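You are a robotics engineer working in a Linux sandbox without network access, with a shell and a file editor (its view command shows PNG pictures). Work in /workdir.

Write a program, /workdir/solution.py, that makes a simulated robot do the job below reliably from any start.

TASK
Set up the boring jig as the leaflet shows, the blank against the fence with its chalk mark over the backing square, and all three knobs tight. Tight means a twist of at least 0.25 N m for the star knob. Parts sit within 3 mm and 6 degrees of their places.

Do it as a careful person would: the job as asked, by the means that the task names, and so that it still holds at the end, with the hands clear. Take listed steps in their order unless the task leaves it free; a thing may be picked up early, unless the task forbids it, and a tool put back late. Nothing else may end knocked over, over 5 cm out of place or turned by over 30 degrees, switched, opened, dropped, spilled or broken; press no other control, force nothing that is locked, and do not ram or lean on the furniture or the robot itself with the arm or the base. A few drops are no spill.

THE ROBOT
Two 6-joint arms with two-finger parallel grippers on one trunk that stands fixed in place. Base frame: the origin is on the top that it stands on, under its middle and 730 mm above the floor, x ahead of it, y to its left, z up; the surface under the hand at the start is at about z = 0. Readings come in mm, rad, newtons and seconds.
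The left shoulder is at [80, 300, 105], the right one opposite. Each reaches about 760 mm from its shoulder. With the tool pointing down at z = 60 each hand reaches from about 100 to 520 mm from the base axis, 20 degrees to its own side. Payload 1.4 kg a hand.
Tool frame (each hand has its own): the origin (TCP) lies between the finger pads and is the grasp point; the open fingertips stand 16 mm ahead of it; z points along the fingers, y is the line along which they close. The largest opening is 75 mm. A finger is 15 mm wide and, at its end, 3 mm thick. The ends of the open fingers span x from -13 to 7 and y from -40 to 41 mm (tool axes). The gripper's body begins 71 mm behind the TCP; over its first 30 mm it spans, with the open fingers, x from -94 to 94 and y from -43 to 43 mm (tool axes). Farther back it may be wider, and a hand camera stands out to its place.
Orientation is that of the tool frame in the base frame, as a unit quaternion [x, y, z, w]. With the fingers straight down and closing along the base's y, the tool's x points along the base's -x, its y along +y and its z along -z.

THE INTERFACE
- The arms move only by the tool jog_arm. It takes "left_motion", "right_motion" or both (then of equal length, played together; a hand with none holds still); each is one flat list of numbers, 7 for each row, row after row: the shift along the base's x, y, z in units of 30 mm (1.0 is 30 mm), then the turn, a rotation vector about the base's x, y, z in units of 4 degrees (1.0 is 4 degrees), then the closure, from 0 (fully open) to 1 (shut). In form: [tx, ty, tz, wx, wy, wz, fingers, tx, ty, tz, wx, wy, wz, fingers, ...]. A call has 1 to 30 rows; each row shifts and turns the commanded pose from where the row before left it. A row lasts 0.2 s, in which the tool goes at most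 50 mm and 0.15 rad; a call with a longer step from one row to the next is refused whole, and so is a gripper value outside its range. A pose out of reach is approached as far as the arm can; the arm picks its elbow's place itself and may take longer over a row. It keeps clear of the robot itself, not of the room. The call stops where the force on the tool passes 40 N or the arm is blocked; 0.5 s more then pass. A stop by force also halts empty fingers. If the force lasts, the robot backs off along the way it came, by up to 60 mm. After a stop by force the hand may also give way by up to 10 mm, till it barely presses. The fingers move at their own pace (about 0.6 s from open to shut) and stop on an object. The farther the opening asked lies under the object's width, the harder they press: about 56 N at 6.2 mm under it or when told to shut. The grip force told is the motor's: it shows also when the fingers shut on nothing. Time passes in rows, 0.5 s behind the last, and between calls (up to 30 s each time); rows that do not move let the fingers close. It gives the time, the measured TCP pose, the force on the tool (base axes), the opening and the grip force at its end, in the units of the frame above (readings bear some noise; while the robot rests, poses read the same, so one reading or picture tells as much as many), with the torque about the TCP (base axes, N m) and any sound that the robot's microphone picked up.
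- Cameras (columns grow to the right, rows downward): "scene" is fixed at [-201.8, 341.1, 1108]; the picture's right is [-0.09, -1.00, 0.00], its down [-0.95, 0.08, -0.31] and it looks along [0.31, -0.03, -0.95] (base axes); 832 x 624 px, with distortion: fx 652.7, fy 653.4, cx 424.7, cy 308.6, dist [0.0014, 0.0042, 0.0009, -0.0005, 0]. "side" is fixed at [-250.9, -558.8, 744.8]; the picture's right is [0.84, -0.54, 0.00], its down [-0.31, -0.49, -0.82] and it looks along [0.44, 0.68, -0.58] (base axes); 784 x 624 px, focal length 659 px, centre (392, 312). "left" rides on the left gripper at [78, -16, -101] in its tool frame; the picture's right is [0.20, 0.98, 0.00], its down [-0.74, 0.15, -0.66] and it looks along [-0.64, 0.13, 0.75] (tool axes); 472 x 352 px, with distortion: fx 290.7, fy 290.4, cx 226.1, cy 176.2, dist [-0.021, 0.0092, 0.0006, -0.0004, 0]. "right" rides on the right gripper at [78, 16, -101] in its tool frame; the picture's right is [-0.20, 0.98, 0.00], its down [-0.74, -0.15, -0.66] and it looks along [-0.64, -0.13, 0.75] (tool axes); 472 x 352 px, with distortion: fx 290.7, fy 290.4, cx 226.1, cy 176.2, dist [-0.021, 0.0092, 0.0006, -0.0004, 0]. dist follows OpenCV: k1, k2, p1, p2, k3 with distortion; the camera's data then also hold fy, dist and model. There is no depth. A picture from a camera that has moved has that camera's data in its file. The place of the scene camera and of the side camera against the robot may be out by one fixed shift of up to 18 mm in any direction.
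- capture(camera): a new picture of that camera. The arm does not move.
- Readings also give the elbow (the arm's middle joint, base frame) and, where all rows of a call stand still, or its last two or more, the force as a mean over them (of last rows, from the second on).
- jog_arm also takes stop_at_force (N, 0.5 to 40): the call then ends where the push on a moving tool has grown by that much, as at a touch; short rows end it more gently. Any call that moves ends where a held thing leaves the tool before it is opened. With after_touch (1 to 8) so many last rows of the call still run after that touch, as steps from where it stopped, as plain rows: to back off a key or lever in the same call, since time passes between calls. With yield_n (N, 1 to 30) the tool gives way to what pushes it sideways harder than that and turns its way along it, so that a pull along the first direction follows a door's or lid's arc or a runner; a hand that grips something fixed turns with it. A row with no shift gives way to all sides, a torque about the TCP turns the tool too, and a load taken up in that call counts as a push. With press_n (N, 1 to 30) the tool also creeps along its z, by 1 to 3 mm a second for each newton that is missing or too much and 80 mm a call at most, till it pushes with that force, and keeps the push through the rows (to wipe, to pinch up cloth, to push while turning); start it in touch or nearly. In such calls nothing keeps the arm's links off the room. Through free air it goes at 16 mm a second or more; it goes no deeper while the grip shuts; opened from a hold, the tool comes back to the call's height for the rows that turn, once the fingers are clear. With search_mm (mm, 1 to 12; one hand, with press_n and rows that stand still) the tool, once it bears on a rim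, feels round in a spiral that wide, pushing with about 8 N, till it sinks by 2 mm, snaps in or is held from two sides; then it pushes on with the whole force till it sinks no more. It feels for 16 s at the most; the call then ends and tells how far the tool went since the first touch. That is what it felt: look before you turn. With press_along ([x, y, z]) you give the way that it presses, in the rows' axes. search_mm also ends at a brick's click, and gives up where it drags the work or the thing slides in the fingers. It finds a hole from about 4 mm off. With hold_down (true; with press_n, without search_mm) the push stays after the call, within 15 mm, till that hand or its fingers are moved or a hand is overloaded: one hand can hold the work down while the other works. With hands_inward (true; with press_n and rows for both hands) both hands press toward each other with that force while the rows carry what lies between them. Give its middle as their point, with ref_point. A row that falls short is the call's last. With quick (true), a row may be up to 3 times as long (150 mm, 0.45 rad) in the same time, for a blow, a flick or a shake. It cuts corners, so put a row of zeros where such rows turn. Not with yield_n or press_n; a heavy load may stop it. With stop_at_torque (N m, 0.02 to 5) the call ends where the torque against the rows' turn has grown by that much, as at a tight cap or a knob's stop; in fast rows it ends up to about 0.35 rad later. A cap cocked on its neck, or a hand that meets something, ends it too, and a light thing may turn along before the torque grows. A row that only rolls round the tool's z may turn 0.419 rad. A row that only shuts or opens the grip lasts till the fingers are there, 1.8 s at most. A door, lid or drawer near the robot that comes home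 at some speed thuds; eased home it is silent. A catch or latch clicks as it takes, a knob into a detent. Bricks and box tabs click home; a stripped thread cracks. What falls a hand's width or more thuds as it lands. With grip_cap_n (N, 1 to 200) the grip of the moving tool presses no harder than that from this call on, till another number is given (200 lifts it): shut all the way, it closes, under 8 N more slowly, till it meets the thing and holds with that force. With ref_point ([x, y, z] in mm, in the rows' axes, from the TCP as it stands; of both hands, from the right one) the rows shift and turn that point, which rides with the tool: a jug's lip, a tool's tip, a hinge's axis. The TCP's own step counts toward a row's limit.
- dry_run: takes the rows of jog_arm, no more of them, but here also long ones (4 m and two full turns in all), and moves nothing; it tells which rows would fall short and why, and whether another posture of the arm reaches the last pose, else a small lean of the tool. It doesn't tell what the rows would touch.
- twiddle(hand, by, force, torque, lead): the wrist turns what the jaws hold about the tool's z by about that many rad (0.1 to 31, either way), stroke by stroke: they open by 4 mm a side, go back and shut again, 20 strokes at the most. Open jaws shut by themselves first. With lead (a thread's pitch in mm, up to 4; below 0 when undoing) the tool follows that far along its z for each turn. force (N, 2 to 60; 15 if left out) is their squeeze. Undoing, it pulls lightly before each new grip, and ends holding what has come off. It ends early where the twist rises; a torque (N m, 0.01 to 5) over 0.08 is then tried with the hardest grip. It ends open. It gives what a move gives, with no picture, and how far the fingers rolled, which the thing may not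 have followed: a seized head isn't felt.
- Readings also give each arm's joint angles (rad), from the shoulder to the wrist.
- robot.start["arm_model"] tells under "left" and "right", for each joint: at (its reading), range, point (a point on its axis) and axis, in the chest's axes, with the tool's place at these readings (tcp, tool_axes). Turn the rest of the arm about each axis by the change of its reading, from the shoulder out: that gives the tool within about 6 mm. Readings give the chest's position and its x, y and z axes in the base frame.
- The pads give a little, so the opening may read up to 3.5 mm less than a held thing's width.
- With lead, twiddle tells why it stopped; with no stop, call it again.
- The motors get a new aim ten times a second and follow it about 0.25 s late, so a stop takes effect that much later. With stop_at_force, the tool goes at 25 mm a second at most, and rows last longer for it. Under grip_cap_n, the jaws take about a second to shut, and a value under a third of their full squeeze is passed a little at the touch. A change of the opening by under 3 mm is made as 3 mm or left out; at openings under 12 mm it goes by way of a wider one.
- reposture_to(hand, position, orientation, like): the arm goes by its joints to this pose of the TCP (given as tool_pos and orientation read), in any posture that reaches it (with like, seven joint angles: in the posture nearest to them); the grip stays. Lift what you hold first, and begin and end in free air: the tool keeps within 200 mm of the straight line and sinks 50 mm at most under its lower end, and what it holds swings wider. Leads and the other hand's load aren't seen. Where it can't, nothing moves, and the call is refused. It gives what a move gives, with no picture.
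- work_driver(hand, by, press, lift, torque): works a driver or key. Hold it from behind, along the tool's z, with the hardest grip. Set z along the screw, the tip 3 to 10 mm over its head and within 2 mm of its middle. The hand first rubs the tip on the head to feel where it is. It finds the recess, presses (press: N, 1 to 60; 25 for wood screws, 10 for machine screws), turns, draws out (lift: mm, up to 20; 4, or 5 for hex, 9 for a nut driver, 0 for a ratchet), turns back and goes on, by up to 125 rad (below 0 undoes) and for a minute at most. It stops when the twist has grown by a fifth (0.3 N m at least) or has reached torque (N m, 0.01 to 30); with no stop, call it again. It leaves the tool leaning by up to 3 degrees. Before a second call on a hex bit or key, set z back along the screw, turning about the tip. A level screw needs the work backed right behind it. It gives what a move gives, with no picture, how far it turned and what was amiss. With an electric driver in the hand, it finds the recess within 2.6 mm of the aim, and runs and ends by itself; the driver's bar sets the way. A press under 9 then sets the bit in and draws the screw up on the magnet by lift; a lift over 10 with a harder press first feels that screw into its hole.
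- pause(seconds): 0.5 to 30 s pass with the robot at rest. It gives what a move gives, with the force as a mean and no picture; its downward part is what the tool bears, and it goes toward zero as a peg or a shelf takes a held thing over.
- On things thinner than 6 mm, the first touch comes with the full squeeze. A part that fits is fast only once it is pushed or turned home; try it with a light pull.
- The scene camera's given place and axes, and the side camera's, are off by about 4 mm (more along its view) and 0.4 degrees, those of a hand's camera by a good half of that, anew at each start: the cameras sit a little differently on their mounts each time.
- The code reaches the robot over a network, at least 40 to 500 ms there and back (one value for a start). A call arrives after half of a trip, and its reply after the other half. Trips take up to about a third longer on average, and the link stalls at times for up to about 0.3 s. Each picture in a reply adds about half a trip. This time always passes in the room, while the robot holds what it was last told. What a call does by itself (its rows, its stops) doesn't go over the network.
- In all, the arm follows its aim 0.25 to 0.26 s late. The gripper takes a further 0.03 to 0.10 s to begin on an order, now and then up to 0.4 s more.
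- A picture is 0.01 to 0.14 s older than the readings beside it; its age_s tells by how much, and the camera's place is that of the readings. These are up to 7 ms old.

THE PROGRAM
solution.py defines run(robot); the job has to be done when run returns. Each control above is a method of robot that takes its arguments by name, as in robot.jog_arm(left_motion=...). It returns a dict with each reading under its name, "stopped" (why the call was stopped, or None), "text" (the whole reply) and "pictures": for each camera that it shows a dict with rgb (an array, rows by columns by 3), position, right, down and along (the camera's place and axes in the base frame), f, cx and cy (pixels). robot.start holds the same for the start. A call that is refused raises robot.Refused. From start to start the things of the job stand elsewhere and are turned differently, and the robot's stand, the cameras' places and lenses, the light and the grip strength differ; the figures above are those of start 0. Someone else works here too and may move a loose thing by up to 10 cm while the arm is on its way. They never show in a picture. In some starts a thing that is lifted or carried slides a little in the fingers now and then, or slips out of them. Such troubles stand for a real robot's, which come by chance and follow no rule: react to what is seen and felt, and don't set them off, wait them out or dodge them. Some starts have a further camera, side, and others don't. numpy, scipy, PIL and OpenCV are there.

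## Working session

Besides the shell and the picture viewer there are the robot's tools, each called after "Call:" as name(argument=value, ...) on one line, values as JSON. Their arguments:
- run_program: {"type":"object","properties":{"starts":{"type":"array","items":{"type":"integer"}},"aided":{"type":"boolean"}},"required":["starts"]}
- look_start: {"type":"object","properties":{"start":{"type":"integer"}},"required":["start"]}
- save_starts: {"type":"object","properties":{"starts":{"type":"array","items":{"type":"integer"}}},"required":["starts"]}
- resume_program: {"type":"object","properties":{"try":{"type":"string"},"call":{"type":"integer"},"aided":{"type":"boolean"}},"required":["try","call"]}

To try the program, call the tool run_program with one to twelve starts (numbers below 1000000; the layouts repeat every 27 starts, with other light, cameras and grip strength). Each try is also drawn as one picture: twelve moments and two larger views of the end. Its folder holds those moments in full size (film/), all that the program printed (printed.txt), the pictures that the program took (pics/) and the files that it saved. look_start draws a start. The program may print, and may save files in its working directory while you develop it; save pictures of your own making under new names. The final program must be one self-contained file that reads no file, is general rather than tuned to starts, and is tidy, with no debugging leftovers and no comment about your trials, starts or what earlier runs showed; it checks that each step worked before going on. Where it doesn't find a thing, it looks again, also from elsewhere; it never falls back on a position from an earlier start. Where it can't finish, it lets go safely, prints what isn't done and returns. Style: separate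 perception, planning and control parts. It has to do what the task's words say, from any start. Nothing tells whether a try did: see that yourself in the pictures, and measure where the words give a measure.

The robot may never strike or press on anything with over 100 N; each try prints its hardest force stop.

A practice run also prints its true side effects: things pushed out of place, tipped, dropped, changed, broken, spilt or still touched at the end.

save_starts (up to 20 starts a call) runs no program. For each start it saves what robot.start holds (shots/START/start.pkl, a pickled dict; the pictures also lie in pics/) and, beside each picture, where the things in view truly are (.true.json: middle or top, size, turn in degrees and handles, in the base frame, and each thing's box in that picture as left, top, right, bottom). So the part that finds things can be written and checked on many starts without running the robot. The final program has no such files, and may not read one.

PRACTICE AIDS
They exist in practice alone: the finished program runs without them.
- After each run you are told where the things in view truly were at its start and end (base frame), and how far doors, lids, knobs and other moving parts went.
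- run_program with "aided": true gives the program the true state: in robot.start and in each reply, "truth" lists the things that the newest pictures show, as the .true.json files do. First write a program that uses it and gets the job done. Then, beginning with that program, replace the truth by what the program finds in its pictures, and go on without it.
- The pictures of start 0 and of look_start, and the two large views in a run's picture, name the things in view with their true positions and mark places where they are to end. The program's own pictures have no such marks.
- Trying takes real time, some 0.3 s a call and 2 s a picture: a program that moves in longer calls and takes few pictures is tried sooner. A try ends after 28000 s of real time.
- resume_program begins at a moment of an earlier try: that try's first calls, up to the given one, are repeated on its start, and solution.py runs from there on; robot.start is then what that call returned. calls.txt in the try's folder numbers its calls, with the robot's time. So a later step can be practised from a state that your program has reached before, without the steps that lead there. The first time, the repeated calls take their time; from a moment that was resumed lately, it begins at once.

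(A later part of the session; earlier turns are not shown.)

```bash
cd /workdir; sed -n 18,150p runs/031_start218/log.txt | cut -c1-150 | grep -v "settle"
```

```text
19/56   calibration view 3 0.77 310 [274.53 345.5   36.45  -0.56  -0.26 -89.98]
19/56 calibrate 4 [1.4 1.  2.1 0.9] [-0.4  0.5  0.4  0.6  0.2 -1.5] [ 0.06 -0.89] [-0.1 -0.   0.3]
19/56   calibration view 4 0.8 432 [275.89 349.12  38.09  -0.16  -0.17 -90.07]
19/56 calibrate 5 [1.5 1.  2.3 1.3 1. ] [-0.2  0.3  0.4  0.8  0.3 -1.3] [ 0.04 -0.86] [-0.1 -0.   0.4]
19/56   calibration view 5 0.75 910 [277.03 348.05  38.59   0.12  -0.2  -90.1 ]
19/56 calibrate 6 [0.9 1.  2.9 1.8 0.9 1.4] [-0.2  0.3  0.7  0.5  0.3 -1.2] [-0.01 -0.83] [-0.1 -0.   0.5]
19/56   calibration view 6 0.78 669 [275.75 348.68  38.41   0.09  -0.19 -89.84]
19/56 calibrate 7 [1.2 0.8 3.  1.7 1.  1.6 1.1] [-0.2  0.2  0.5  0.6  0.3 -1.2] [-0.03 -0.79] [-0.1 -0.   0.5]
19/56   calibration view 7 0.76 696 [276.11 349.07  38.14  -0.02  -0.15 -89.68]
19/56 calibrate 8 [1.6 0.7 3.  1.6 1.2 1.9 0.7 1.3] [-0.1  0.2  0.6  0.6  0.4 -1.1] [-0.04 -0.77] [-0.1 -0.   0.4]
19/56   calibration view 8 0.78 533 [276.04 349.61  37.77   0.2   -0.01 -89.72]
19/56 calibrate 9 [1.7 0.8 2.7 1.7 1.3 2.2 0.9 1.3 1.3] [-0.2  0.2  0.6  0.6  0.3 -1.2] [-0.03 -0.71] [-0.1 -0.   0.3]
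20/65     travel 11 [ 0.65 -0.25  0.29]
23/65   search ['washer']
24/65   search ['washer']
25/93     travel 16 [ 0.1   0.5  -0.19]
26/93   search []
26/93 survey [('base', 276, 348, 38, 1.0), ('aflet', 575, 261, 137, 1.0), ('board', 384, 594, 6, 0.84), ('fence', 439, 338, 14, 1.43), ('blank', 158, 
26/93 STEP backing square
27/98     travel 7 [0.18 0.01 0.67]
28/98   examine backing square [1.28 0.75 0.82 1.28 0.75 0.82] [ 0.86 -1.35 -0.65  0.01 -0.05  2.68]
29/98     dry run left hand would fall short: row 7, 8, 9 (row 7: the arm would meet the robot's body; short
30/98     dry run left hand would fall short: row 7, 8, 9 (row 7: the arm would meet the robot's body; short
31/98     dry run left hand would fall short: row 9 (row 9: the arm would meet the robot's body; short by 14
32/98     dry run every row is in reach
32/98  plan left -12 2.53 65 True 12.0 [-30.  10.  -6.]
33/103     travel 6 [1.15 0.16 0.28]
34/103   examine backing square [1.19 0.7  0.84 1.18 0.69 0.83] [-0.66 -0.1  -0.19 -0.05  0.02 -0.2 ]
37/109     creep [0.35 0.19 0.08] [ 0.1 -1.1 -0.3]
38/111     gripped 49.0 50 53.6
41/121     travel 31 [1.24 1.13 1.67]
42/121   base 0.7 0.75 488 [-0.69 -0.06  0.27 -0.13  0.21  0.21]
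42/121   in hand 0.76 114 [-0.04  0.22 -0.08] [ 0.17 -0.8  -0.01]
44/127     gauge [-0.55  1.49 -1.47] [1.  0.8 3.8]
47/130   base 0.68 0.72 434 [ 0.06  0.46  0.16 -0.08  0.23  0.26]
49/136     peck (0, 0, 0) [ 0.51  0.   -0.45] [-1.2  0.4  5.4]
52/141     peck (0, 0, 0) [ 0.06  0.06 -6.28] [-0.7  1.1 -0.1]
53/144     lower [0.73 0.95 4.53] [-1.4 -2.2  5.3]
55/145   base 0.7 0.72 478 [-0.15 -0.15  0.24 -0.15  0.11  0.27]
55/145   in hand 0.68 126 [-0.52 -0.05  0.65] [ 0.09 -0.03 -0.  ]
57/151     gauge [ 0.07 -0.59 -1.32] [-0.8  0.4  3. ]
60/154   base 0.65 0.7 432 [ 0.35 -0.07 -0.36 -0.19  0.13  0.3 ]
62/159     peck (0, 0, 0) [-0.26  0.89 -5.87] [ 1.3 -0.7  0.9]
63/162     lower [0.76 0.55 5.4 ] [-2.8 -0.3  5.7]
65/163   base 0.69 0.73 440 [-0.19 -0.32  0.2  -0.11  0.06  0.12]
65/163   in hand 0.67 129 [-0.62  0.12  0.8 ] [0.06 0.09 0.04]
65/163   or slid 0.73 129 [-0.94  0.18  1.36] [ 0.04 -0.41 -0.02]
67/170     gauge [-0.1   0.19 -1.21] [ 0.  -0.2  2.6]
70/173   base 0.67 0.72 435 [ 0.18  0.16 -0.26 -0.11  0.16  0.1 ]
72/178     peck (0, 0, 0) [-0.05  0.76 -0.52] [0.1 0.6 5.3]
76/186     peck (1, 1, 0) [ 0.99  0.77 -0.22] [0.2 0.4 6. ]
80/194     peck (-1, -1, 0) [-0.87  0.68 -6.08] [1.2 0.4 0.6]
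81/196     lower [0.63 0.8  4.52] [-0.9 -0.3  5. ]
83/198   base 0.66 0.68 486 [-0.37  0.17  0.48 -0.07  0.13  0.12]
83/198   in hand 0.72 114 [-0.64  0.16  0.91] [ 0.08 -0.03  0.1 ]
83/198   or slid 0.79 116 [-0.95  0.29  1.43] [ 0.07 -0.54  0.13]
85/205     gauge [-0.52  0.04 -1.4 ] [0.3 0.  3.5]
88/208   base 0.67 0.72 432 [ 0.39 -0.12 -0.47 -0.13  0.18  0.22]
91/215     peck (0, 0, 0) [ 0.1   0.2  -5.44] [-0.9  0.5  0.9]
92/218     lower [0.93 0.78 5.28] [-0.5 -1.3  5.4]
93/219 FREE HAND 49.0 Trouble('the backing square does not go into its place')
94/220     pull [-1.6  -0.35  5.08] [ 0.  -0.3 -2.3] 0.06 49.0
95/224     travel 7 [ 2.04 -0.33  0.84]
96/224   in hand 0.63 132 [-0.54  0.04  0.6 ] [0.05 0.1  0.01]
97/226     lower [-0.06  0.61  3.3 ] [ 0.   0.5 -0.3]
98/229     lower [ 0.36  0.89 -0.35] [0.5 0.6 1.2]
102/234 TROUBLE the backing square does not go into its place
103/236     travel 2 [ 1.37 -0.42  0.83]
104/236   examine backing square [0.5  0.52 0.37 0.49 0.5  0.37] [ 0.03  0.13  0.01  0.19 -0.21 -0.11]
104/236  plan left 0 2.88 59 True 12.0 [-30.  10.  -6.]
105/242     travel 14 [ 1.86 -1.3   0.1 ]
106/242   examine backing square [0.4  0.5  0.31 0.4  0.5  0.31] [ 0.8  -0.06 -0.84 -0.09 -0.05  0.43]
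109/248     creep [-0.51 -0.25  0.27] [1.4 0.  0.4]
110/250     gripped 49.0 50 54.2
112/255     travel 12 [ 1.28 -1.52  0.18]
113/255   base 0.76 0.79 494 [ 1.09 -0.27 -0.39 -0.09 -0.01  0.14]
113/255   in hand 0.69 128 [-0.49  0.08  0.13] [-0.04  0.07  0.13]
115/261     gauge [ 0.01 -0.39 -1.04] [1.  0.  5.5]
118/264   base 0.76 0.77 382 [-0.34  0.8   0.29 -0.04 -0.07  0.3 ]
121/272     peck (0, 0, 0) [-0.04  0.03 -7.56] [-2.8 -0.9 -0.5]
122/274     lower [ 0.73 -0.32 -0.62] [ 0.5 -0.1  1.7]
127/278   base 0.71 0.77 560 [ 0.35 -0.54 -0.04 -0.07  0.01  0.11]
127/278   seen backing square 0.55 137 [-0.6   0.83  0.75] free 0.76 [-0.63  0.66  1.19] [-1.93 -0.01  0.12]
127/278 STEP fence
128/285     travel 16 [ 2.   -0.98  1.1 ]
129/285   examine fence [1.37 0.8  0.84 1.37 0.8  0.84] [ 0.35  0.74 -0.85  0.01 -0.09  0.21]
129/285   slid 1.4 0.81 0.84 0.99 [ 0.43  0.92 -1.02]
129/285   examine clamp bar [0. 0. 0.] [0. 0. 0. 0. 0. 0.]
129/285   slid 0.0 0.0 0.0 0.0 [ 0.15  0.39 -0.  ]
129/285  plan left 16 0.2 55 True 40.0 [ 0.  53.4 15. ]
130/291     travel 14 [ 1.99 -1.1   1.94]
131/291   examine fence [1.32 0.77 0.85 1.32 0.77 0.85] [-0.42  1.26  0.33 -0.05  0.15  0.1 ]
131/291   slid 1.32 0.77 0.85 0.07 [-0.43  1.43  0.31]
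135/300     creep [-0.58 -1.05 -1.76] [0.5 0.2 0.4]
136/301     creep [ 0.63 -0.82  0.32] [0.8 0.9 0.4]
137/302     gripped 39.5 40 54.3
139/307     travel 7 [ 4.87 -1.21  5.33]
140/307   base 0.59 0.69 377 [-0.52  0.43  0.13  0.03 -0.1   0.32]
140/307   in hand 0.69 219 [-0.23  0.1  -0.05] [ 0.09 -0.02 -0.02]
142/310   base 0.59 0.66 365 [-0.31  0.88 -0.03  0.01 -0.13  0.25]
145/318     peck (0, 0, 0) [ 0.05  0.91 -6.63] [ 1.2 -0.4 -1.4]
146/321     lower [ 0.06  0.85 25.2 ] [ 1.3 -0.1 -1.5]
147/323     lower [ 0.14  0.88 16.62] [ 0.1 -0.1 -1.2]
148/326     lower [0.05 0.73 7.71] [ 1.8 -0.6 -1.4]
149/328     lower [ 0.17  0.7  -0.21] [-0.6  0.6 -2. ]
154/334   base 0.65 0.69 510 [ 0.14 -1.02 -0.06  0.02 -0.03 -0.01]
154/334   seen fence 0.73 312 [-0.13  0.28 -0.49] free 0.74 [-0.11  0.28 -0.65] [ 0.09 -0.33  0.16]
154/334 STEP left washer
155/340     travel 12 [ 2.49 -0.89  1.19]
```

View /workdir/runs/031_start223/film.png

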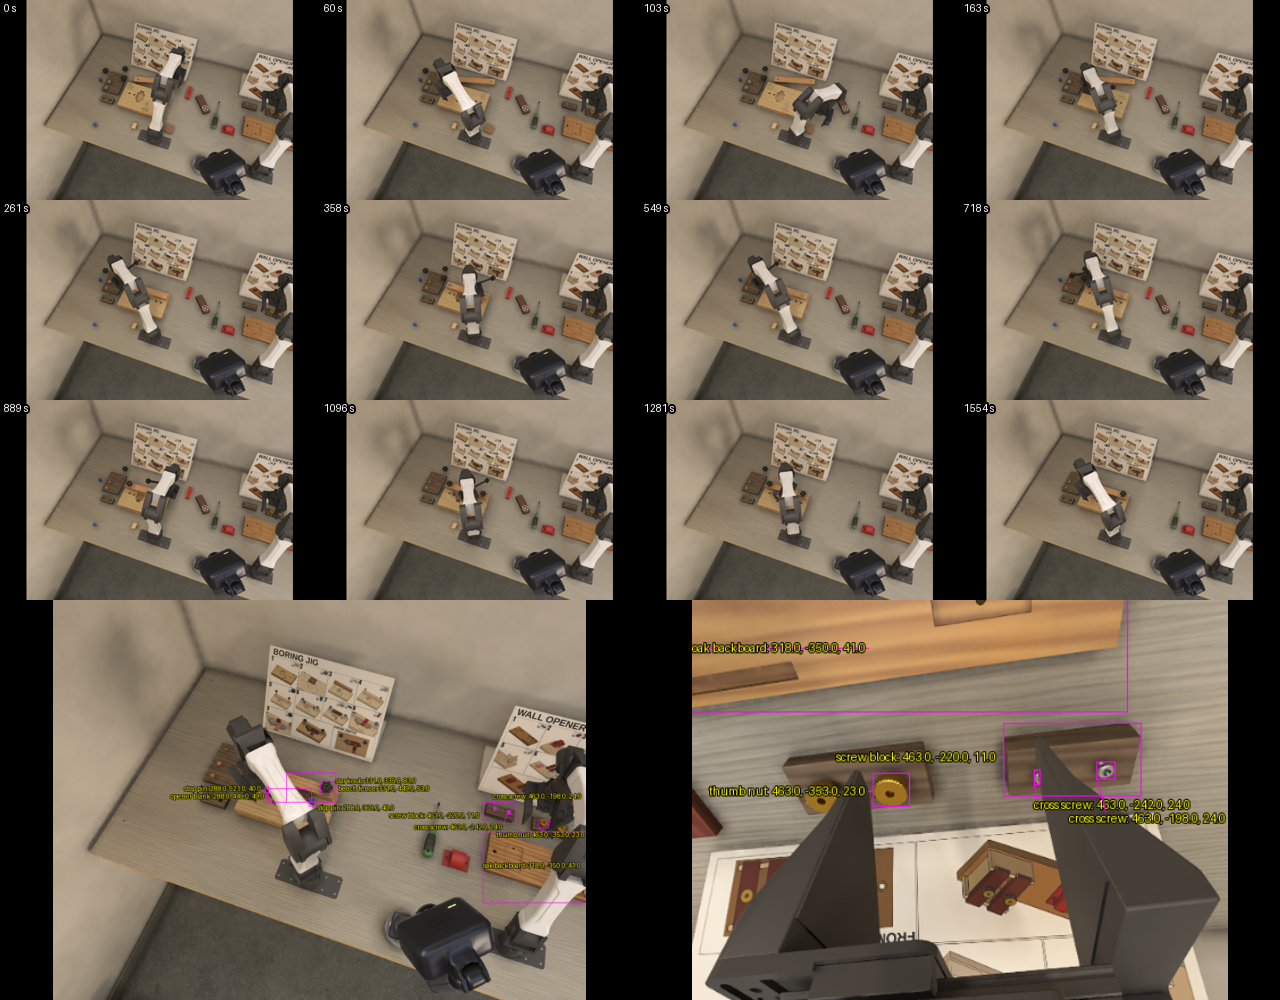

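```bash
cd /workdir; cat src/0_head.py src/1_geometry.py src/2_robot.py src/4_vision.py
```

```text
"""Sets up the boring jig as its leaflet shows.

Lengths are in mm and poses are 4 x 4 matrices in the robot's base frame. The file has five parts:
geometry, models (of the robot and of the things), perception, planning and control.
"""
import contextlib
import copy
import itertools
from dataclasses import dataclass, field, replace

import cv2
import numpy as np
from scipy.optimize import least_squares
from scipy.spatial import ConvexHull
from scipy.spatial.transform import Rotation
# ======================================================================================
# Geometry
# ======================================================================================

DEG = np.pi / 180
UP = np.array([0., 0., 1.])


def rot_x(angle):
    c, s = np.cos(angle), np.sin(angle)
    return np.array([[1, 0, 0], [0, c, -s], [0, s, c]])


def rot_y(angle):
    c, s = np.cos(angle), np.sin(angle)
    return np.array([[c, 0, s], [0, 1, 0], [-s, 0, c]])


def rot_z(angle):
    c, s = np.cos(angle), np.sin(angle)
    return np.array([[c, -s, 0], [s, c, 0], [0, 0, 1]])


def turn(vector):
    """The rotation matrix of a rotation vector."""
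    return Rotation.from_rotvec(vector).as_matrix()


def turn_of(R):
    """The rotation vector of a rotation matrix."""
    return Rotation.from_matrix(R).as_rotvec()


def pose(R=None, at=(0, 0, 0)):
    T = np.eye(4)
    if R is not None:
        T[:3, :3] = R
    T[:3, 3] = at
    return T


def inverse(T):
    return pose(T[:3, :3].T, -T[:3, :3].T @ T[:3, 3])


def apply(T, points):
    return np.asarray(points) @ T[:3, :3].T + T[:3, 3]


def shifted(T, shift):
    return pose(T[:3, :3], T[:3, 3] + shift)


def nudged(T, step):
    """T turned about its own origin by step[:3], then shifted by step[3:], both in the outer axes."""
    return pose(turn(step[:3]) @ T[:3, :3], T[:3, 3] + step[3:])


def swung(T, centre, angle):
    """T turned about the upright through a point."""
    return pose(rot_z(angle) @ T[:3, :3], centre + rot_z(angle) @ (T[:3, 3] - centre))


def difference(T, origin):
    """The step that nudges origin into T."""
    return np.r_[turn_of(T[:3, :3] @ origin[:3, :3].T), T[:3, 3] - origin[:3, 3]]


def distance(A, B):
    return np.linalg.norm(A[:3, 3] - B[:3, 3])


def in_place(A, B, mm=2.6, degrees=4.):
    """Whether two poses differ by less than a length and an angle."""
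    return distance(A, B) < mm and np.linalg.norm(difference(A, B)[:3]) < degrees * DEG


def unit(vector):
    return vector / (np.linalg.norm(vector, axis=-1, keepdims=True) + 1e-12)


def angle_between(a, b):
    return np.arccos(np.clip(unit(a) @ unit(b), -1, 1))


def aligning(a, b):
    """The least rotation that takes direction a to direction b."""
    return turn(unit(np.cross(a, b)) * angle_between(a, b))


def rectangle(length, width, at=(0, 0)):
    return np.array([(-1, -1), (1, -1), (1, 1), (-1, 1)]) * (length / 2, width / 2) + at


def circle(radius, at=(0, 0), sides=24):
    angles = np.arange(sides) * 2 * np.pi / sides
    return np.c_[np.cos(angles), np.sin(angles)] * radius + at


def raised(outline, z):
    return np.c_[outline, np.full(len(outline), z)]


class Solid:
    """A convex body, kept as its corners and the planes of its faces."""

    def __init__(self, corners, planes=None):
        self.corners = np.asarray(corners, float)
        if planes is None:
            planes = np.unique(ConvexHull(self.corners).equations.round(5), axis=0)
        self.planes = planes
        self.low, self.high = self.corners.min(0), self.corners.max(0)

    @classmethod
    def prism(cls, outline, bottom, top):
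        return cls(np.vstack([raised(outline, bottom), raised(outline, top)]))

    @classmethod
    def box(cls, xs, ys, zs):
        return cls(list(itertools.product(xs, ys, zs)))

    def moved(self, T):
        normals = self.planes[:, :3] @ T[:3, :3].T
        return Solid(apply(T, self.corners), np.c_[normals, self.planes[:, 3] - normals @ T[:3, 3]])

    def gap(self, points):
        """A lower bound of each point's distance from the body; negative inside."""
        return (points @ self.planes[:, :3].T + self.planes[:, 3]).max(-1)

    def hides(self, eye, points, skin=0.4):
        """Whether the sight line from the eye to each point passes through the body, less a thin skin."""
        start = self.planes[:, :3] @ eye + self.planes[:, 3] + skin
        rate = (points - eye) @ self.planes[:, :3].T
        crossing = -start / np.where(np.abs(rate) < 1e-9, 1e-9, rate)
        enter = np.where(rate < 0, crossing, 0).max(1)
        leave = np.where(rate >= 0, crossing, 1).min(1)
        return np.maximum(enter, 0) < np.minimum(leave, 1)

    def surface(self, spacing):
        """Points spread over the body's faces."""
        points = []
        for a, b, c in self.corners[ConvexHull(self.corners).simplices]:
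            n = int(max(np.linalg.norm([b - a, c - a, c - b], axis=1)) / spacing * 2) + 1
            i, j = np.triu_indices(n + 1)
            points.append(a + np.outer(i, b - a) / n + np.outer(n - j, c - a) / n)
        points = np.vstack(points)
        keep = np.unique(np.round(points / spacing), axis=0, return_index=True)[1]
        return np.vstack([self.corners, points[keep]])
# ======================================================================================
# Models: the robot
# ======================================================================================

SIDES = {"left": 1, "right": -1}
JOINT_LOW = np.array([-2.583, -1.535, 0.035, -1.535, 0.035, -2.059])
JOINT_HIGH = np.array([3.019, 2.059, 3.054, 1.535, 3.106, 2.059])
UPPER_ARM, FOREARM, WRIST, FLANGE = 264, np.array([-60, 0, 245]), 74, np.array([44, 0, 166.3])
FULL_OPENING = 75.0
TOOL_DOWN = np.diag([-1., 1., -1.])


def shoulder(sign):
    return np.array([60., 300. * sign, 105.])


def link_frames(q, sign):
    """The frames of an arm's six links and, last, of its tool."""
    steps = (pose(rot_z(-sign * q[0]), shoulder(sign)), pose(rot_y(q[1]), (20, 0, 0)),
             pose(rot_y(q[2]), (0, 0, UPPER_ARM)), pose(rot_y(q[3]), FOREARM),
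             pose(rot_x(-sign * (q[4] - np.pi / 2)), (0, 0, WRIST)), pose(rot_z(-sign * q[5])),
             pose(at=FLANGE))
    return list(itertools.accumulate(steps, np.matmul))


def position_slopes(q, sign):
    """How the tool's position changes with each joint angle, as a 3 x 6 matrix."""
    at = link_frames(q, sign)[6][:3, 3]
    return np.array([(link_frames(q + 1e-5 * step, sign)[6][:3, 3] - at) / 1e-5 for step in np.eye(6)]).T


def solve_joints(T, sign):
    """The joint angles that put the tool at T with the elbow up, or None."""
    R = T[:3, :3]
    wrist = T[:3, 3] - R @ FLANGE - shoulder(sign)
    swing = np.arctan2(wrist[1], wrist[0])
    local = rot_z(-swing) @ R
    pitch = np.arctan2(local[0, 2], local[2, 2]) % (2 * np.pi)
    lean = -np.arcsin(np.clip(local[1, 2], -1, 1))
    rest = rot_x(-lean) @ rot_y(-pitch) @ local
    out = np.hypot(wrist[0], wrist[1]) - 20 - WRIST * np.sin(pitch)
    height = wrist[2] - WRIST * np.cos(pitch)
    forearm = np.hypot(FOREARM[0], FOREARM[2])
    cosine = (out ** 2 + height ** 2 - UPPER_ARM ** 2 - forearm ** 2) / (2 * UPPER_ARM * forearm)
    if abs(cosine) >= 1:
        return None
    bend = np.arccos(cosine)
    lift = np.arctan2(out, height) - np.arctan2(forearm * np.sin(bend), UPPER_ARM + forearm * cosine)
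    elbow = bend + np.arctan2(-FOREARM[0], FOREARM[2])
    roll = np.arctan2(rest[1, 0], rest[0, 0])
    return np.array([-sign * swing, lift, elbow, pitch - lift - elbow, np.pi / 2 - sign * lean, -sign * roll])


def joint_room(q):
    """How far the joints are from their nearest limit."""
    return -1. if q is None else min((q - JOINT_LOW).min(), (JOINT_HIGH - q).min())


FINGER_SECTIONS = [[(x, y, z) for x in (7, back) for y in (0, thickness)]
                   for z, back, thickness in ((16.4, -5.6, 2.7), (-11.2, -28.5, 7.5), (-50.7, -63, 24), (-72, -85, 24))]
FINGER_PIECES = {
    side: [Solid(np.array(a + b) * (1, side, 1)) for a, b in zip(FINGER_SECTIONS, FINGER_SECTIONS[1:])]
    for side in (1, -1)}
FINGER_POINTS = np.vstack([piece.surface(step) for piece, step in zip(FINGER_PIECES[1], (4, 7, 12))])
PALM = Solid.box((-94, 9), (-62, 62), (-101, -66))
PALM_POINTS = PALM.surface(20)


def finger_solids(opening):
    return [piece.moved(pose(at=(0, side * opening / 2, 0))) for side in (1, -1) for piece in FINGER_PIECES[side]]


def finger_points(opening):
    points = FINGER_POINTS + (0, opening / 2, 0)
    return np.vstack([points, points * (1, -1, 1)])


def balls(a, b, radius):
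    count = int(np.linalg.norm(np.subtract(b, a)) / (0.7 * radius)) + 2
    return np.c_[np.linspace(a, b, count), np.full(count, radius)]


def link_balls(sign):
    """Balls (x, y, z, radius) that cover the links and the hand's camera, by the index of their frame."""
    camera = (88, -16 * sign, -120)
    return {1: balls((0, 0, 60), (0, 0, UPPER_ARM), 42),
            2: np.vstack([balls((0, 0, 0), (-60, 0, 50), 55), balls((-60, 0, 70), FOREARM, 42)]),
            3: balls((0, 0, 40), (-55, 0, 70), 48),
            6: np.vstack([balls((-44, 0, -166), (-44, 0, -115), 40), balls(camera, camera, 26),
                          balls(camera, (-20, 0, -130), 14)])}


LINK_BALLS = {sign: link_balls(sign) for sign in SIDES.values()}


def arm_balls(frames, sign):
    """The balls of an arm whose links lie at the given frames."""
    return np.vstack([np.c_[apply(frames[i], b[:, :3]), b[:, 3]] for i, b in LINK_BALLS[sign].items()])


MAST = [Solid.prism(circle(53, sides=12), 0, 60), Solid.prism(circle(42, sides=12), 60, 115),
        Solid(np.vstack([raised(circle(26, (-5, 0), 8), 115), raised(circle(26, (-162, 0), 8), 556)])),
        Solid.prism(circle(26, (-162, 0), 8), 556, 700), Solid.box((-165, -85), (-68, 68), (640, 735))]
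STAND = MAST + [solid for sign in SIDES.values() for solid in (
    Solid.prism(circle(45, shoulder(sign)[:2], 12), 0, 150), Solid.prism(rectangle(76, 204, shoulder(sign)[:2]), 0, 8))]
# About here the robot's own guard stops a hand that nears the foot of an arm.
GUARDED = [solid for sign in SIDES.values() for solid in (
    Solid.prism(circle(55, shoulder(sign)[:2], 12), 0, 150), Solid.prism(rectangle(76, 224, shoulder(sign)[:2]), 0, 60))]
# ======================================================================================
# Perception: pictures and shape fitting
# ======================================================================================

def camera_pose(picture):
    """The camera's pose as the robot reports it."""
    axes = np.array([picture["right"], picture["down"], picture["along"]]).T
    return pose(Rotation.from_matrix(axes).as_matrix(), picture["position"])


class View:
    """A picture with its camera's pose and a mask of what the robot hides in it."""

    def __init__(self, picture, T):
        self.rgb = picture["rgb"]
        self.focal = np.array([picture["f"], picture.get("fy", picture["f"])])
        self.centre = np.array([picture["cx"], picture["cy"]])
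        self.lens = picture.get("dist", np.zeros(5))
        self.T = T
        self.tone = cv2.GaussianBlur(np.sqrt(self.rgb.astype(np.float32) / 255), (0, 0), 0.7)
        self.hidden = np.zeros(self.rgb.shape[:2], np.uint8)
        self.bench_colour = np.zeros(3)

    @property
    def eye(self):
        return self.T[:3, 3]

    def depth(self, points):
        return (points - self.eye) @ self.T[:3, 2]

    def scale(self, point):
        """Pixels per mm at a point."""
        return self.focal[0] / max(self.depth(point), 20)

    def pixels(self, points):
        local = (points - self.eye) @ self.T[:3, :3]
        x, y = np.moveaxis(local[..., :2] / np.maximum(local[..., 2:], 1), -1, 0)
        x, y = np.clip(x, -4, 4), np.clip(y, -4, 4)
        k1, k2, p1, p2 = self.lens[:4]
        r2 = np.minimum(x * x + y * y, 2)
        radial = 1 + k1 * r2 + k2 * r2 * r2
        bent = np.stack([x * radial + 2 * p1 * x * y + p2 * (r2 + 2 * x * x),
                         y * radial + p1 * (r2 + 2 * y * y) + 2 * p2 * x * y], -1)
        return bent * self.focal + self.centre

    def point_at(self, uv, z):
        """The point at height z that shows at pixel uv."""
        aim = np.array(uv, float)
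        for _ in range(3):
            ray = self.T[:3, :3] @ np.r_[(aim - self.centre) / self.focal, 1]
            aim += uv - self.pixels(self.eye + 100 * ray)
        return self.eye + ray * (z - self.eye[2]) / min(ray[2], -1e-3)

    def shows(self, uv):
        """Whether the pixels lie in the picture and are not hidden by the robot."""
        rows, columns = self.hidden.shape
        u, v = np.round(uv[..., 0]).astype(int), np.round(uv[..., 1]).astype(int)
        inside = (u >= 2) & (v >= 2) & (u < columns - 2) & (v < rows - 2)
        return inside & (self.hidden[np.clip(v, 0, rows - 1), np.clip(u, 0, columns - 1)] == 0)

    def paint(self, image, points, grow=0):
        """Marks what lies before the camera of a convex set of points in an image, grown by some pixels."""
        ahead = self.depth(points) - 25
        front, back = points[ahead > 0, None], points[ahead <= 0]
        share = ahead[ahead > 0, None] / (ahead[ahead > 0, None] - ahead[ahead <= 0])
        points = np.vstack([front[:, 0], (front + share[..., None] * (back - front)).reshape(-1, 3)])
        if len(points) > 2:
            hull = cv2.convexHull(np.round(self.pixels(points) * 8).astype(np.int32))
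            cv2.fillConvexPoly(image, hull, 1, shift=3)
            if grow >= 1:
                cv2.polylines(image, [hull], True, 1, 2 * round(grow), shift=3)

    def hide_solids(self, solids, margin):
        for solid in solids:
            self.paint(self.hidden, solid.corners, margin * self.scale(solid.corners.mean(0)))

    def hide_balls(self, spheres, margin):
        for *centre, radius in spheres:
            centre = np.array(centre)
            if self.depth(centre) > radius + 20:
                u, v = self.pixels(centre)
                cv2.circle(self.hidden, (round(u), round(v)), round((radius + margin) * self.scale(centre)), 1, -1)

    def without(self, things, others=()):
        """A copy in which the edges of known things are hidden too, so that they cannot be taken for another's."""
        view = copy.copy(self)
        marks = np.zeros_like(self.hidden)
        for thing in things:
            u, v = np.round(visible_edges(self, thing.kind.shape, thing.T, others, 1)[1]).astype(int).T
            marks[v, u] = 1
        view.hidden = self.hidden | cv2.dilate(marks, np.ones((4, 4), np.uint8))
        return view


def sample(image, uv):
    uv = uv.astype(np.float32)
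    return cv2.remap(image, uv[..., 0], uv[..., 1], cv2.INTER_LINEAR, borderMode=cv2.BORDER_REPLICATE)


def visible_edges(view, shape, T, others=(), spacing=3.0):
    """The shape's edge samples that the view shows: points in the shape, pixels and pixel normals."""
    eye = apply(inverse(T), view.eye)
    edges = shape.edges(eye)
    edges = edges[::max(1, round(spacing / (1.5 * view.scale(T[:3, 3]))))]
    points = apply(T, edges[:, :3])
    uv = view.pixels(points)
    keep = view.shows(uv) & (view.depth(points) > 20)
    edges, points, uv = edges[keep], points[keep], uv[keep]
    keep = np.ones(len(edges), bool)
    for solid in shape.solids:
        keep &= ~solid.hides(eye, edges[:, :3])
    for solid in others:
        keep &= ~solid.hides(view.eye, points)
    edges, points, uv = edges[keep], points[keep], uv[keep]
    along = unit(view.pixels(points + 0.2 * edges[:, 3:] @ T[:3, :3].T) - uv)
    return edges[:, :3], uv, np.c_[along[:, 1], -along[:, 0]]


def nearest_edges(view, uv, normals, reach):
    """For each sample: how far along its normal the picture's likeliest edge lies, and its contrast."""
    offsets = np.arange(-reach - 1, reach + 1.01, 0.5)
    line = uv[:, None] + offsets[:, None] * normals[:, None]
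    across = np.c_[-normals[:, 1], normals[:, 0]][:, None]
    profile = sum(sample(view.tone, line + side * across) for side in (-1.2, 0, 1.2)) / 3
    slope = np.linalg.norm(profile[:, 2:] - profile[:, :-2], axis=2)
    inner, offsets = slope[:, 1:-1], offsets[2:-2]
    peaks = (inner >= slope[:, 2:]) & (inner > slope[:, :-2]) & view.shows(line[:, 2:-2])
    merit = peaks * inner * np.exp(-0.5 * (offsets / (0.7 * reach)) ** 2)
    best, rows = merit.argmax(1), np.arange(len(uv))
    before, peak, after = (slope[rows, best + k] for k in range(3))
    fine = 0.25 * (before - after) / np.minimum(before - 2 * peak + after, -1e-6)
    return offsets[best] + np.clip(fine, -0.5, 0.5), np.where(merit.max(1) > 0, peak, 0)


def edge_trust(contrast):
    return contrast ** 2 / (contrast ** 2 + 0.02 ** 2)


@dataclass
class Fit:
    """A fitted pose, the share of its edges that the pictures bear out, and the pictures' information on it."""
    T: np.ndarray
    support: float = 0.
    count: int = 0
    information: np.ndarray = field(default_factory=lambda: np.zeros((6, 6)))


def belief(turns, shifts, axes=np.eye(3)):
    """The information matrix of a pose known to so many degrees and mm about and along the given axes."""
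    frame = np.kron(np.eye(2), axes)
    return frame @ np.diag(np.r_[np.multiply(turns, DEG), shifts] ** -2.) @ frame.T


def fit_shape(views, shape, T, prior, others=(), reaches=(6, 4, 3, 2, 2), expected=None):
    """Moves the shape from T until its edges lie on those of the pictures; the prior holds it near expected."""
    expected = T if expected is None else expected
    for reach in reaches:
        matches = []
        for view in views:
            points, uv, normals = visible_edges(view, shape, T, others)
            if len(points):
                offsets, contrast = nearest_edges(view, uv, normals, reach)
                matches.append((view, points, uv + offsets[:, None] * normals, normals, edge_trust(contrast)))
        if not matches:
            return Fit(T)
        for _ in range(3):
            slopes, misses, weights = [], [], []
            for view, points, targets, normals, trust in matches:
                world = apply(T, points)
                local = (world - view.eye) @ view.T[:3, :3]
                gain = normals * view.focal / local[:, 2:]
                pull = np.c_[gain, -(gain * local[:, :2]).sum(1) / local[:, 2]] @ view.T[:3, :3].T
                miss = ((targets - view.pixels(world)) * normals).sum(1)
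                slopes.append(np.hstack([np.cross(world - T[:3, 3], pull), pull]))
                misses.append(miss)
                weights.append(trust / (1 + (miss / (0.35 * reach)) ** 2) ** 2)
            slopes, misses, weights = np.vstack(slopes), np.concatenate(misses), np.concatenate(weights)
            worth = 4 * weights * min(1, 60 / len(weights))  # neighbouring samples share their errors
            information = slopes.T @ (slopes * worth[:, None])
            pull = slopes.T @ (worth * misses) - prior @ difference(T, expected)
            T = nudged(T, np.linalg.solve(information + prior, pull))
    return Fit(T, weights.mean(), len(weights), information)
```

```bash
cd /workdir; cat src/5_search.py src/6_calibration.py
```

```text
# ======================================================================================
# Perception: finding things
# ======================================================================================

def log_colour(tone):
    """Warmth (red over blue), tint (both over green) and lightness of square-root encoded pixels, as logs."""
    red, green, blue = np.moveaxis(np.log(tone ** 2 * 255 + 4), -1, 0)
    return np.stack([red - blue, red + blue - 2 * green, green], -1)


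def colour_odds(colours, colour, gloss=0.22):
    """How well bench-relative colours agree with one colour; shade makes a surface darker and warmer."""
    warmth, tint, light = np.moveaxis(colours - colour, -1, 0)
    shade = np.maximum(-light, 0)
    spread = (((warmth - 0.12 * shade) / (0.055 + 0.15 * abs(colour[0]) + 0.04 * shade)) ** 2
              + (tint / (0.03 + 0.2 * abs(colour[1]))) ** 2 + (light / np.where(light < 0, 0.4, gloss)) ** 2)
    return (1 + spread / 8) ** -4


def likeness(colours, kind):
    """From 0 to 1: how sure it is that bench-relative colours belong to the kind."""
    odds = colour_odds(colours, kind.colour, 0.7 if kind is WASHER else 0.22)
    return odds / (odds + colour_odds(colours, (0, 0, 0)) + 0.06)


def bench_colour(view, covered):
    """The colour of the bench top where the given solids leave it bare, or None if too little of it shows."""
    grid = np.stack(np.meshgrid(np.arange(0, 500, 8.), np.arange(-800, 800, 8.), [0.]), -1).reshape(-1, 3)
    grid = grid[view.shows(view.pixels(grid)) & (view.depth(grid) > 50)]
    for solid in covered:
        grid = grid[~solid.hides(view.eye, grid, skin=-8)]
    if len(grid) < 150:
        return None
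    colours = log_colour(sample(cv2.blur(view.tone, (5, 5)), view.pixels(grid)[:, None])[:, 0])
    middle = np.median(colours, axis=0)
    for width in (0.14, 0.07, 0.04):
        near = np.linalg.norm((colours - middle) * (1, 1, 0.1), axis=1) < width
        middle = np.median(colours[near], axis=0) if near.any() else middle
    return middle


class Overhead:
    """A part of a picture redrawn on a level plane, where a thing's top keeps its shape wherever it lies."""

    def __init__(self, view, centre, extent, z, cell):
        self.view, self.z, self.cell = view, z, cell
        counts = np.ceil(np.broadcast_to(extent, 2) / cell).astype(int)
        self.corner = np.asarray(centre[:2]) - counts * cell
        xs, ys = (self.corner[k] + cell * np.arange(2 * counts[k] + 1) for k in (0, 1))
        points = np.stack(np.meshgrid(xs, ys, [z]), -1)[:, :, 0]
        uv = view.pixels(points)
        blur = 0.4 * cell * view.scale(np.r_[centre[:2], z])
        self.shown = view.shows(uv) & (view.depth(points) > 20)
        self.tone = sample(cv2.GaussianBlur(view.tone, (0, 0), blur) if blur > 0.6 else view.tone, uv)

    def cells(self, points):
        """Where the sight lines to the points cross the plane, in cells."""
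        rays = points - self.view.eye
        crossing = self.view.eye[:2] + rays[:, :2] * (self.z - self.view.eye[2]) / np.minimum(rays[:, 2:], -5)
        return (crossing - self.corner) / self.cell

    def cover(self, solids):
        """A mask of the cells in which the solids show."""
        mask = np.zeros(self.shown.shape, np.uint8)
        for solid in solids:
            outline = np.round(np.clip(self.cells(solid.corners), -2000, 2000) * 8).astype(np.int32)
            cv2.fillConvexPoly(mask, cv2.convexHull(outline), 1, shift=3)
        return mask

    def features(self, kind, others):
        """Three layers: likeness to the kind's colour, and the direction of edges as a doubled angle."""
        gx, gy = cv2.Sobel(self.tone, -1, 1, 0) / 4, cv2.Sobel(self.tone, -1, 0, 1) / 4
        energy = (gx * gx + gy * gy).sum(2) + 0.04 ** 2
        alike = likeness(log_colour(self.tone) - self.view.bench_colour, kind)
        layers = np.dstack([alike, (gx * gx - gy * gy).sum(2) / energy, 2 * (gx * gy).sum(2) / energy])
        layers[~self.shown] = (0.2, 0, 0)
        layers[cv2.dilate(self.cover(others), np.ones((3, 3), np.uint8)) > 0] = 0
        return cv2.GaussianBlur(layers.astype(np.float32), (0, 0), 0.7)

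    def template(self, shape, T):
        """What the shape at T should give in the feature layers, and the cell of the template's corner."""
        spread = self.cells(apply(T, shape.corners))
        low = np.floor(spread.min(0)).astype(int) - 5
        size = np.ceil(spread.max(0)).astype(int) + 6 - low
        inside = np.zeros(size[::-1], np.uint8)
        for solid in shape.solids:
            outline = np.round((self.cells(apply(T, solid.corners)) - low) * 8).astype(np.int32)
            cv2.fillConvexPoly(inside, cv2.convexHull(outline), 1, shift=3)
        core = cv2.erode(inside, np.ones((3, 3), np.uint8))
        ring = cv2.dilate(inside, np.ones((7, 7), np.uint8)) - inside
        layers = np.zeros((*inside.shape, 3), np.float32)
        layers[..., 0] = core / max(core.sum(), 1) - ring / ring.sum()
        eye = apply(inverse(T), self.view.eye)
        edges = shape.edges(eye)[::max(1, int(self.cell / 1.5))]
        for solid in shape.solids:
            edges = edges[~solid.hides(eye, edges[:, :3])]
        at = self.cells(apply(T, edges[:, :3]))
        dx, dy = unit(self.cells(apply(T, edges[:, :3] + 0.2 * edges[:, 3:])) - at).T
        u, v = np.round(at - low).astype(int).T
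        np.add.at(layers[..., 1:], (v, u), np.c_[dy * dy - dx * dx, -2 * dx * dy] / len(edges))
        return layers, low


def search_cell(kind):
    """The cell size of an overhead picture that suits the kind."""
    length, width = np.sort(np.ptp(kind.shape.corners, axis=0))[:0:-1]
    return float(np.clip(np.sqrt(length * width) / 22, 1.3, 8))


def resting_poses(kind, rest, at, floor=0., yaws=None):
    """The poses of a kind in one of its rests at a place, in steps of yaw that a search can tell apart."""
    R, height = rest
    upright = abs(R[2, 2]) > 0.99
    step = min(1.6 * search_cell(kind) / kind.shape.radius, 20 * DEG)
    if upright and not kind.folds:
        yaws = [0.]
    elif yaws is None:
        span = 2 * np.pi / (kind.folds if upright else 1)
        yaws = np.linspace(0, span, int(span / step) + 1, endpoint=False)
    else:
        yaws = np.linspace(*yaws, int((yaws[1] - yaws[0]) / step) + 2)
    spins = [0.] if upright or kind.folds < 6 else [0., np.pi / kind.folds]
    return [pose(rot_z(yaw) @ R @ rot_z(spin), (*at[:2], floor + height)) for yaw in yaws for spin in spins]


def best_matches(view, kind, poses, radius, count=1, others=(), by_colour=1.):
    """Slides each of the poses by up to the radius and gives the best (score, pose) pairs, apart from each other."""
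    shape, first, cell = kind.shape, poses[0], search_cell(kind)
    top = apply(first, shape.corners)[:, 2].max()
    z = top if abs(first[2, 2]) > 0.99 and kind is not BASE else first[2, 3]
    slide = np.ceil(np.broadcast_to(radius, 2) / cell).astype(int)
    slant = np.linalg.norm(first[:2, 3] - view.eye[:2]) / max(view.eye[2] - top, 30)
    border = shape.radius + min(1.5 * top * slant, 2 * shape.radius) + 8 * cell
    plane = Overhead(view, first[:3, 3], slide * cell + border, z, cell)
    features = plane.features(kind, others) * np.float32([by_colour, 1, 1])
    maps = np.zeros((len(poses), *(2 * slide[::-1] + 1)), np.float32)
    for i, T in enumerate(poses):
        if np.abs(plane.cells(apply(T, shape.corners)) - plane.cells(T[None, :3, 3])).max() < border / cell - 7:
            template, low = plane.template(shape, T)
            (u0, v0), (u1, v1) = low - slide, low + slide + template.shape[1::-1]
            if min(u0, v0) >= 0 and u1 <= features.shape[1] and v1 <= features.shape[0]:
                maps[i] = cv2.matchTemplate(features[v0:v1, u0:u1], template, cv2.TM_CCORR)
    which, scores = maps.argmax(0), maps.max(0)
    found = []
    for _ in range(count):
        v, u = np.unravel_index(scores.argmax(), scores.shape)
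        found.append((float(scores[v, u]), shifted(poses[which[v, u]], np.r_[((u, v) - slide) * cell, 0])))
        cv2.circle(scores, (int(u), int(v)), int(0.8 * shape.radius / cell), -1., -1)
    return found


def colour_contrast(view, kind, T, others=()):
    """How much more the shape's area has the kind's colour than its surroundings; the share and pixels of it in view."""
    inside, covered = np.zeros_like(view.hidden), np.zeros_like(view.hidden)
    for solid in kind.shape.solids:
        view.paint(inside, apply(T, solid.corners))
    for solid in others:
        view.paint(covered, solid.corners)
    area = cv2.contourArea(cv2.convexHull(view.pixels(apply(T, kind.shape.corners)).astype(np.float32)))
    width = int(np.clip(np.sqrt(area) / 8, 2, 8))
    ring = cv2.dilate(inside, np.ones((2 * width + 1,) * 2, np.uint8)) > cv2.dilate(inside, np.ones((3, 3), np.uint8))
    open_ = (view.hidden == 0) & (covered == 0)
    inside = (inside > 0) & open_
    if inside.sum() < 10:
        return 0., 0., 0
    means = [likeness(log_colour(view.tone[part]) - view.bench_colour, kind).sum() / max(part.sum(), 1)
             for part in (inside, ring & open_)]
    return means[0] - 0.7 * means[1], min(inside.sum() / area, 1.), inside.sum()


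@dataclass
class Sighting:
    """A thing as one picture shows it; merit runs from 0 (not there) to about 1."""
    T: np.ndarray
    merit: float
    support: float
    contrast: float
    share: float


def confirm(view, kind, T, prior, others=()):
    """Fits the kind near T and rates how well the picture bears it out."""
    reach = np.clip(2 * search_cell(kind) * view.scale(T[:3, 3]), 3, 8)
    fit = fit_shape([view], kind.shape, T, prior, others, (reach, 0.7 * reach, 2.5, 2, 2))
    contrast, share, area = colour_contrast(view, kind, fit.T, others)
    merit = fit.support / 0.7 * np.clip(contrast / 0.55, 0, 1.2) * min(1, 0.3 + 1.4 * max(share, area / 12000))
    return Sighting(fit.T, merit, fit.support, contrast, share)


def slid_lengthwise(view, kind, T, expected, others=()):
    """Slides a long thing along itself to where most of its edges show, which its long sides alone leave open."""
    def evidence(option):
        _, uv, normals = visible_edges(view, kind.shape, option, others, 1)
        offsets, contrast = nearest_edges(view, uv, normals, 2) if len(uv) else np.zeros((2, 0))
        return (edge_trust(contrast) / (1 + (offsets / 1.2) ** 2) ** 2 - 0.35).sum() - 0.03 * distance(option, expected)

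    flips = [T, T @ pose(rot_z(np.pi))] if kind.folds == 1 else [T]
    reach = 0.9 * kind.shape.radius
    return max((flip @ pose(at=(shift, 0, 0)) for flip in flips for shift in np.arange(-reach, reach, 1.5)), key=evidence)
# ======================================================================================
# Perception: where the hand truly is
# ======================================================================================

FINGER_CORNERS = np.array([(5.8, 0.15, 16.45), (6.65, 2.65, 16.4), (6.85, 7.45, -11.25), (7, 23.75, -50.7),
                           (-5.6, -0.1, 15.35), (-45.3, 1.6, -31)])


def finger_outline(opening, origin):
    """The edges of the open fingers that their camera sees, as a shape about the given point of the tool."""
    marks = []
    for side in (1, -1):
        corners = FINGER_CORNERS * (1, side, 1) + (0, side * opening / 2, 0) - origin
        for a, b, start, end in ((1, 2, .12, .88), (2, 3, .12, .88), (0, 1, .2, .8), (4, 5, .06, .8), (0, 4, .25, .8)):
            edge = corners[b] - corners[a]
            marks.append(line_edges(corners[a] + start * edge, corners[a] + end * edge, 1))
    return Shape([], marks)


def camera_mount(shots):
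    """The camera's true pose in the tool frame, from where the open fingers show in its pictures."""
    mount = shots[0].mount
    fingers = finger_outline(np.mean([shot.opening for shot in shots]), mount[:3, 3])
    views = [View(shot.picture, mount) for shot in shots]
    origin = pose(at=mount[:3, 3])
    fits = [fit_shape(views, fingers, shifted(origin, mount[:3, :2] @ start), belief((.25,) * 3, (2.5,) * 3),
                      reaches=(8, 6, 4, 3, 2.5, 2.5), expected=origin)
            for start in ((0, 0), (3, 0), (-3, 0), (0, 3), (0, -3))]
    best = max(fits, key=lambda fit: fit.support)
    log('mount', best.support, show(inverse(origin) @ best.T))  #DEV
    return origin @ inverse(best.T) @ mount


@dataclass
class Shot:
    """A hand camera's picture with the arm's state at that time."""
    picture: dict
    joints: np.ndarray
    opening: float
    mount: np.ndarray


class ArmModel:
    """Maps joint readings to the true poses of the links, the tool and its camera.

    Its errors are: six joint offsets, the sag of four joints under the hand's weight, the tool's turn and shift
    on the wrist, the tilt of the whole arm about x and y, and by how much the tool is off in the home pose.
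    """
    USUAL = np.r_[np.array([0, .5, 0, 0, 0, 0]) * DEG, .002, 0, .006, .007, 0, 0, 0, -1, 0, -1, 0, -.8 * DEG, 0, 0, 0]
    SPREAD = np.r_[np.repeat([.6, 3], 3) * DEG, np.full(4, .003), np.repeat([.4 * DEG, 2.5], 3), .3 * DEG, .6 * DEG, 2, 2, 2]
    HOME = np.array([0, .45, 1.33, 1.38, np.pi / 2, 0])
    SWING_PLAY = 0.13 * DEG

    def __init__(self, sign):
        self.sign = sign
        self.mount = None
        self.calibrated = False
        self.set_errors(self.USUAL)

    def set_errors(self, errors):
        self.errors = errors
        self.wrist, self.foot = pose(turn(errors[10:13]), errors[13:16]), pose(turn(np.r_[errors[16:18], 0]))
        self.foot[:3, 3] = errors[18:] + (link_frames(self.HOME, self.sign)[6] - self.tool(self.HOME))[:3, 3]

    def bend(self, q):
        """What the true joint angles exceed the readings by."""
        frames = link_frames(q, self.sign)
        weight = apply(frames[5], (10, 0, 80))
        axes = [frames[1][:3, 1], frames[2][:3, 1], frames[3][:3, 1], -self.sign * frames[4][:3, 0]]
        levers = [axis @ np.cross(weight - frame[:3, 3], -UP) for axis, frame in zip(axes, frames[1:5])]
        return self.errors[:6] + np.r_[0, self.errors[6:10] * (np.array(levers) - (300, 230, 0, 0)) / 100, 0]

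    def frames(self, q):
        frames = [self.foot @ frame for frame in link_frames(q + self.bend(q), self.sign)]
        return frames[:6] + [frames[6] @ self.wrist]

    def tool(self, q):
        return self.frames(q)[6]

    def joints_for(self, T):
        """The readings at which the tool truly is at T, or None if the arm cannot get there."""
        q = solve_joints(inverse(self.foot) @ T @ inverse(self.wrist), self.sign)
        if joint_room(q) < -0.07:
            return None
        q = q - self.bend(q - self.errors[:6])
        return q if joint_room(q) > 0.012 else None

    def calibrate(self, sightings, base, freedom):
        """Fits the errors to (joints, camera pose used, fit of the base); gives the base's pose and each one's misfit.

        The base lies level at its known height; freedom tells how well its x, y and yaw are known.
        """
        noise = np.diag(np.r_[np.full(3, 0.13 * DEG), np.full(3, 0.35)] ** 2)
        weights = [np.linalg.cholesky(np.linalg.inv(np.linalg.inv(fit.information + 1e-6 * np.eye(6)) + noise)).T
                   for _, _, fit in sightings]

        def adopt(x):
            self.set_errors(self.USUAL + self.SPREAD * x[3:])
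            return nudged(base, np.r_[0, 0, x[2] * freedom[2], x[:2] * freedom[:2], 0])

        def misfits(x):
            T = adopt(x)
            return [weight @ difference(used @ inverse(self.tool(q) @ self.mount) @ T, fit.T)
                    for (q, used, fit), weight in zip(sightings, weights)]

        x = np.r_[np.zeros(3), (self.errors - self.USUAL) / self.SPREAD]
        for loss in ("linear", "soft_l1"):
            x = least_squares(lambda x: np.concatenate([x, *misfits(x)]), x, loss=loss, f_scale=2, max_nfev=7).x
        misses = np.linalg.norm(misfits(x), axis=1)
        log('calibrate', len(sightings), misses.round(1), np.degrees(self.errors[:6]).round(1), np.degrees(self.errors[16:18]), self.errors[18:].round(1))  #DEV
        return adopt(x), misses
```

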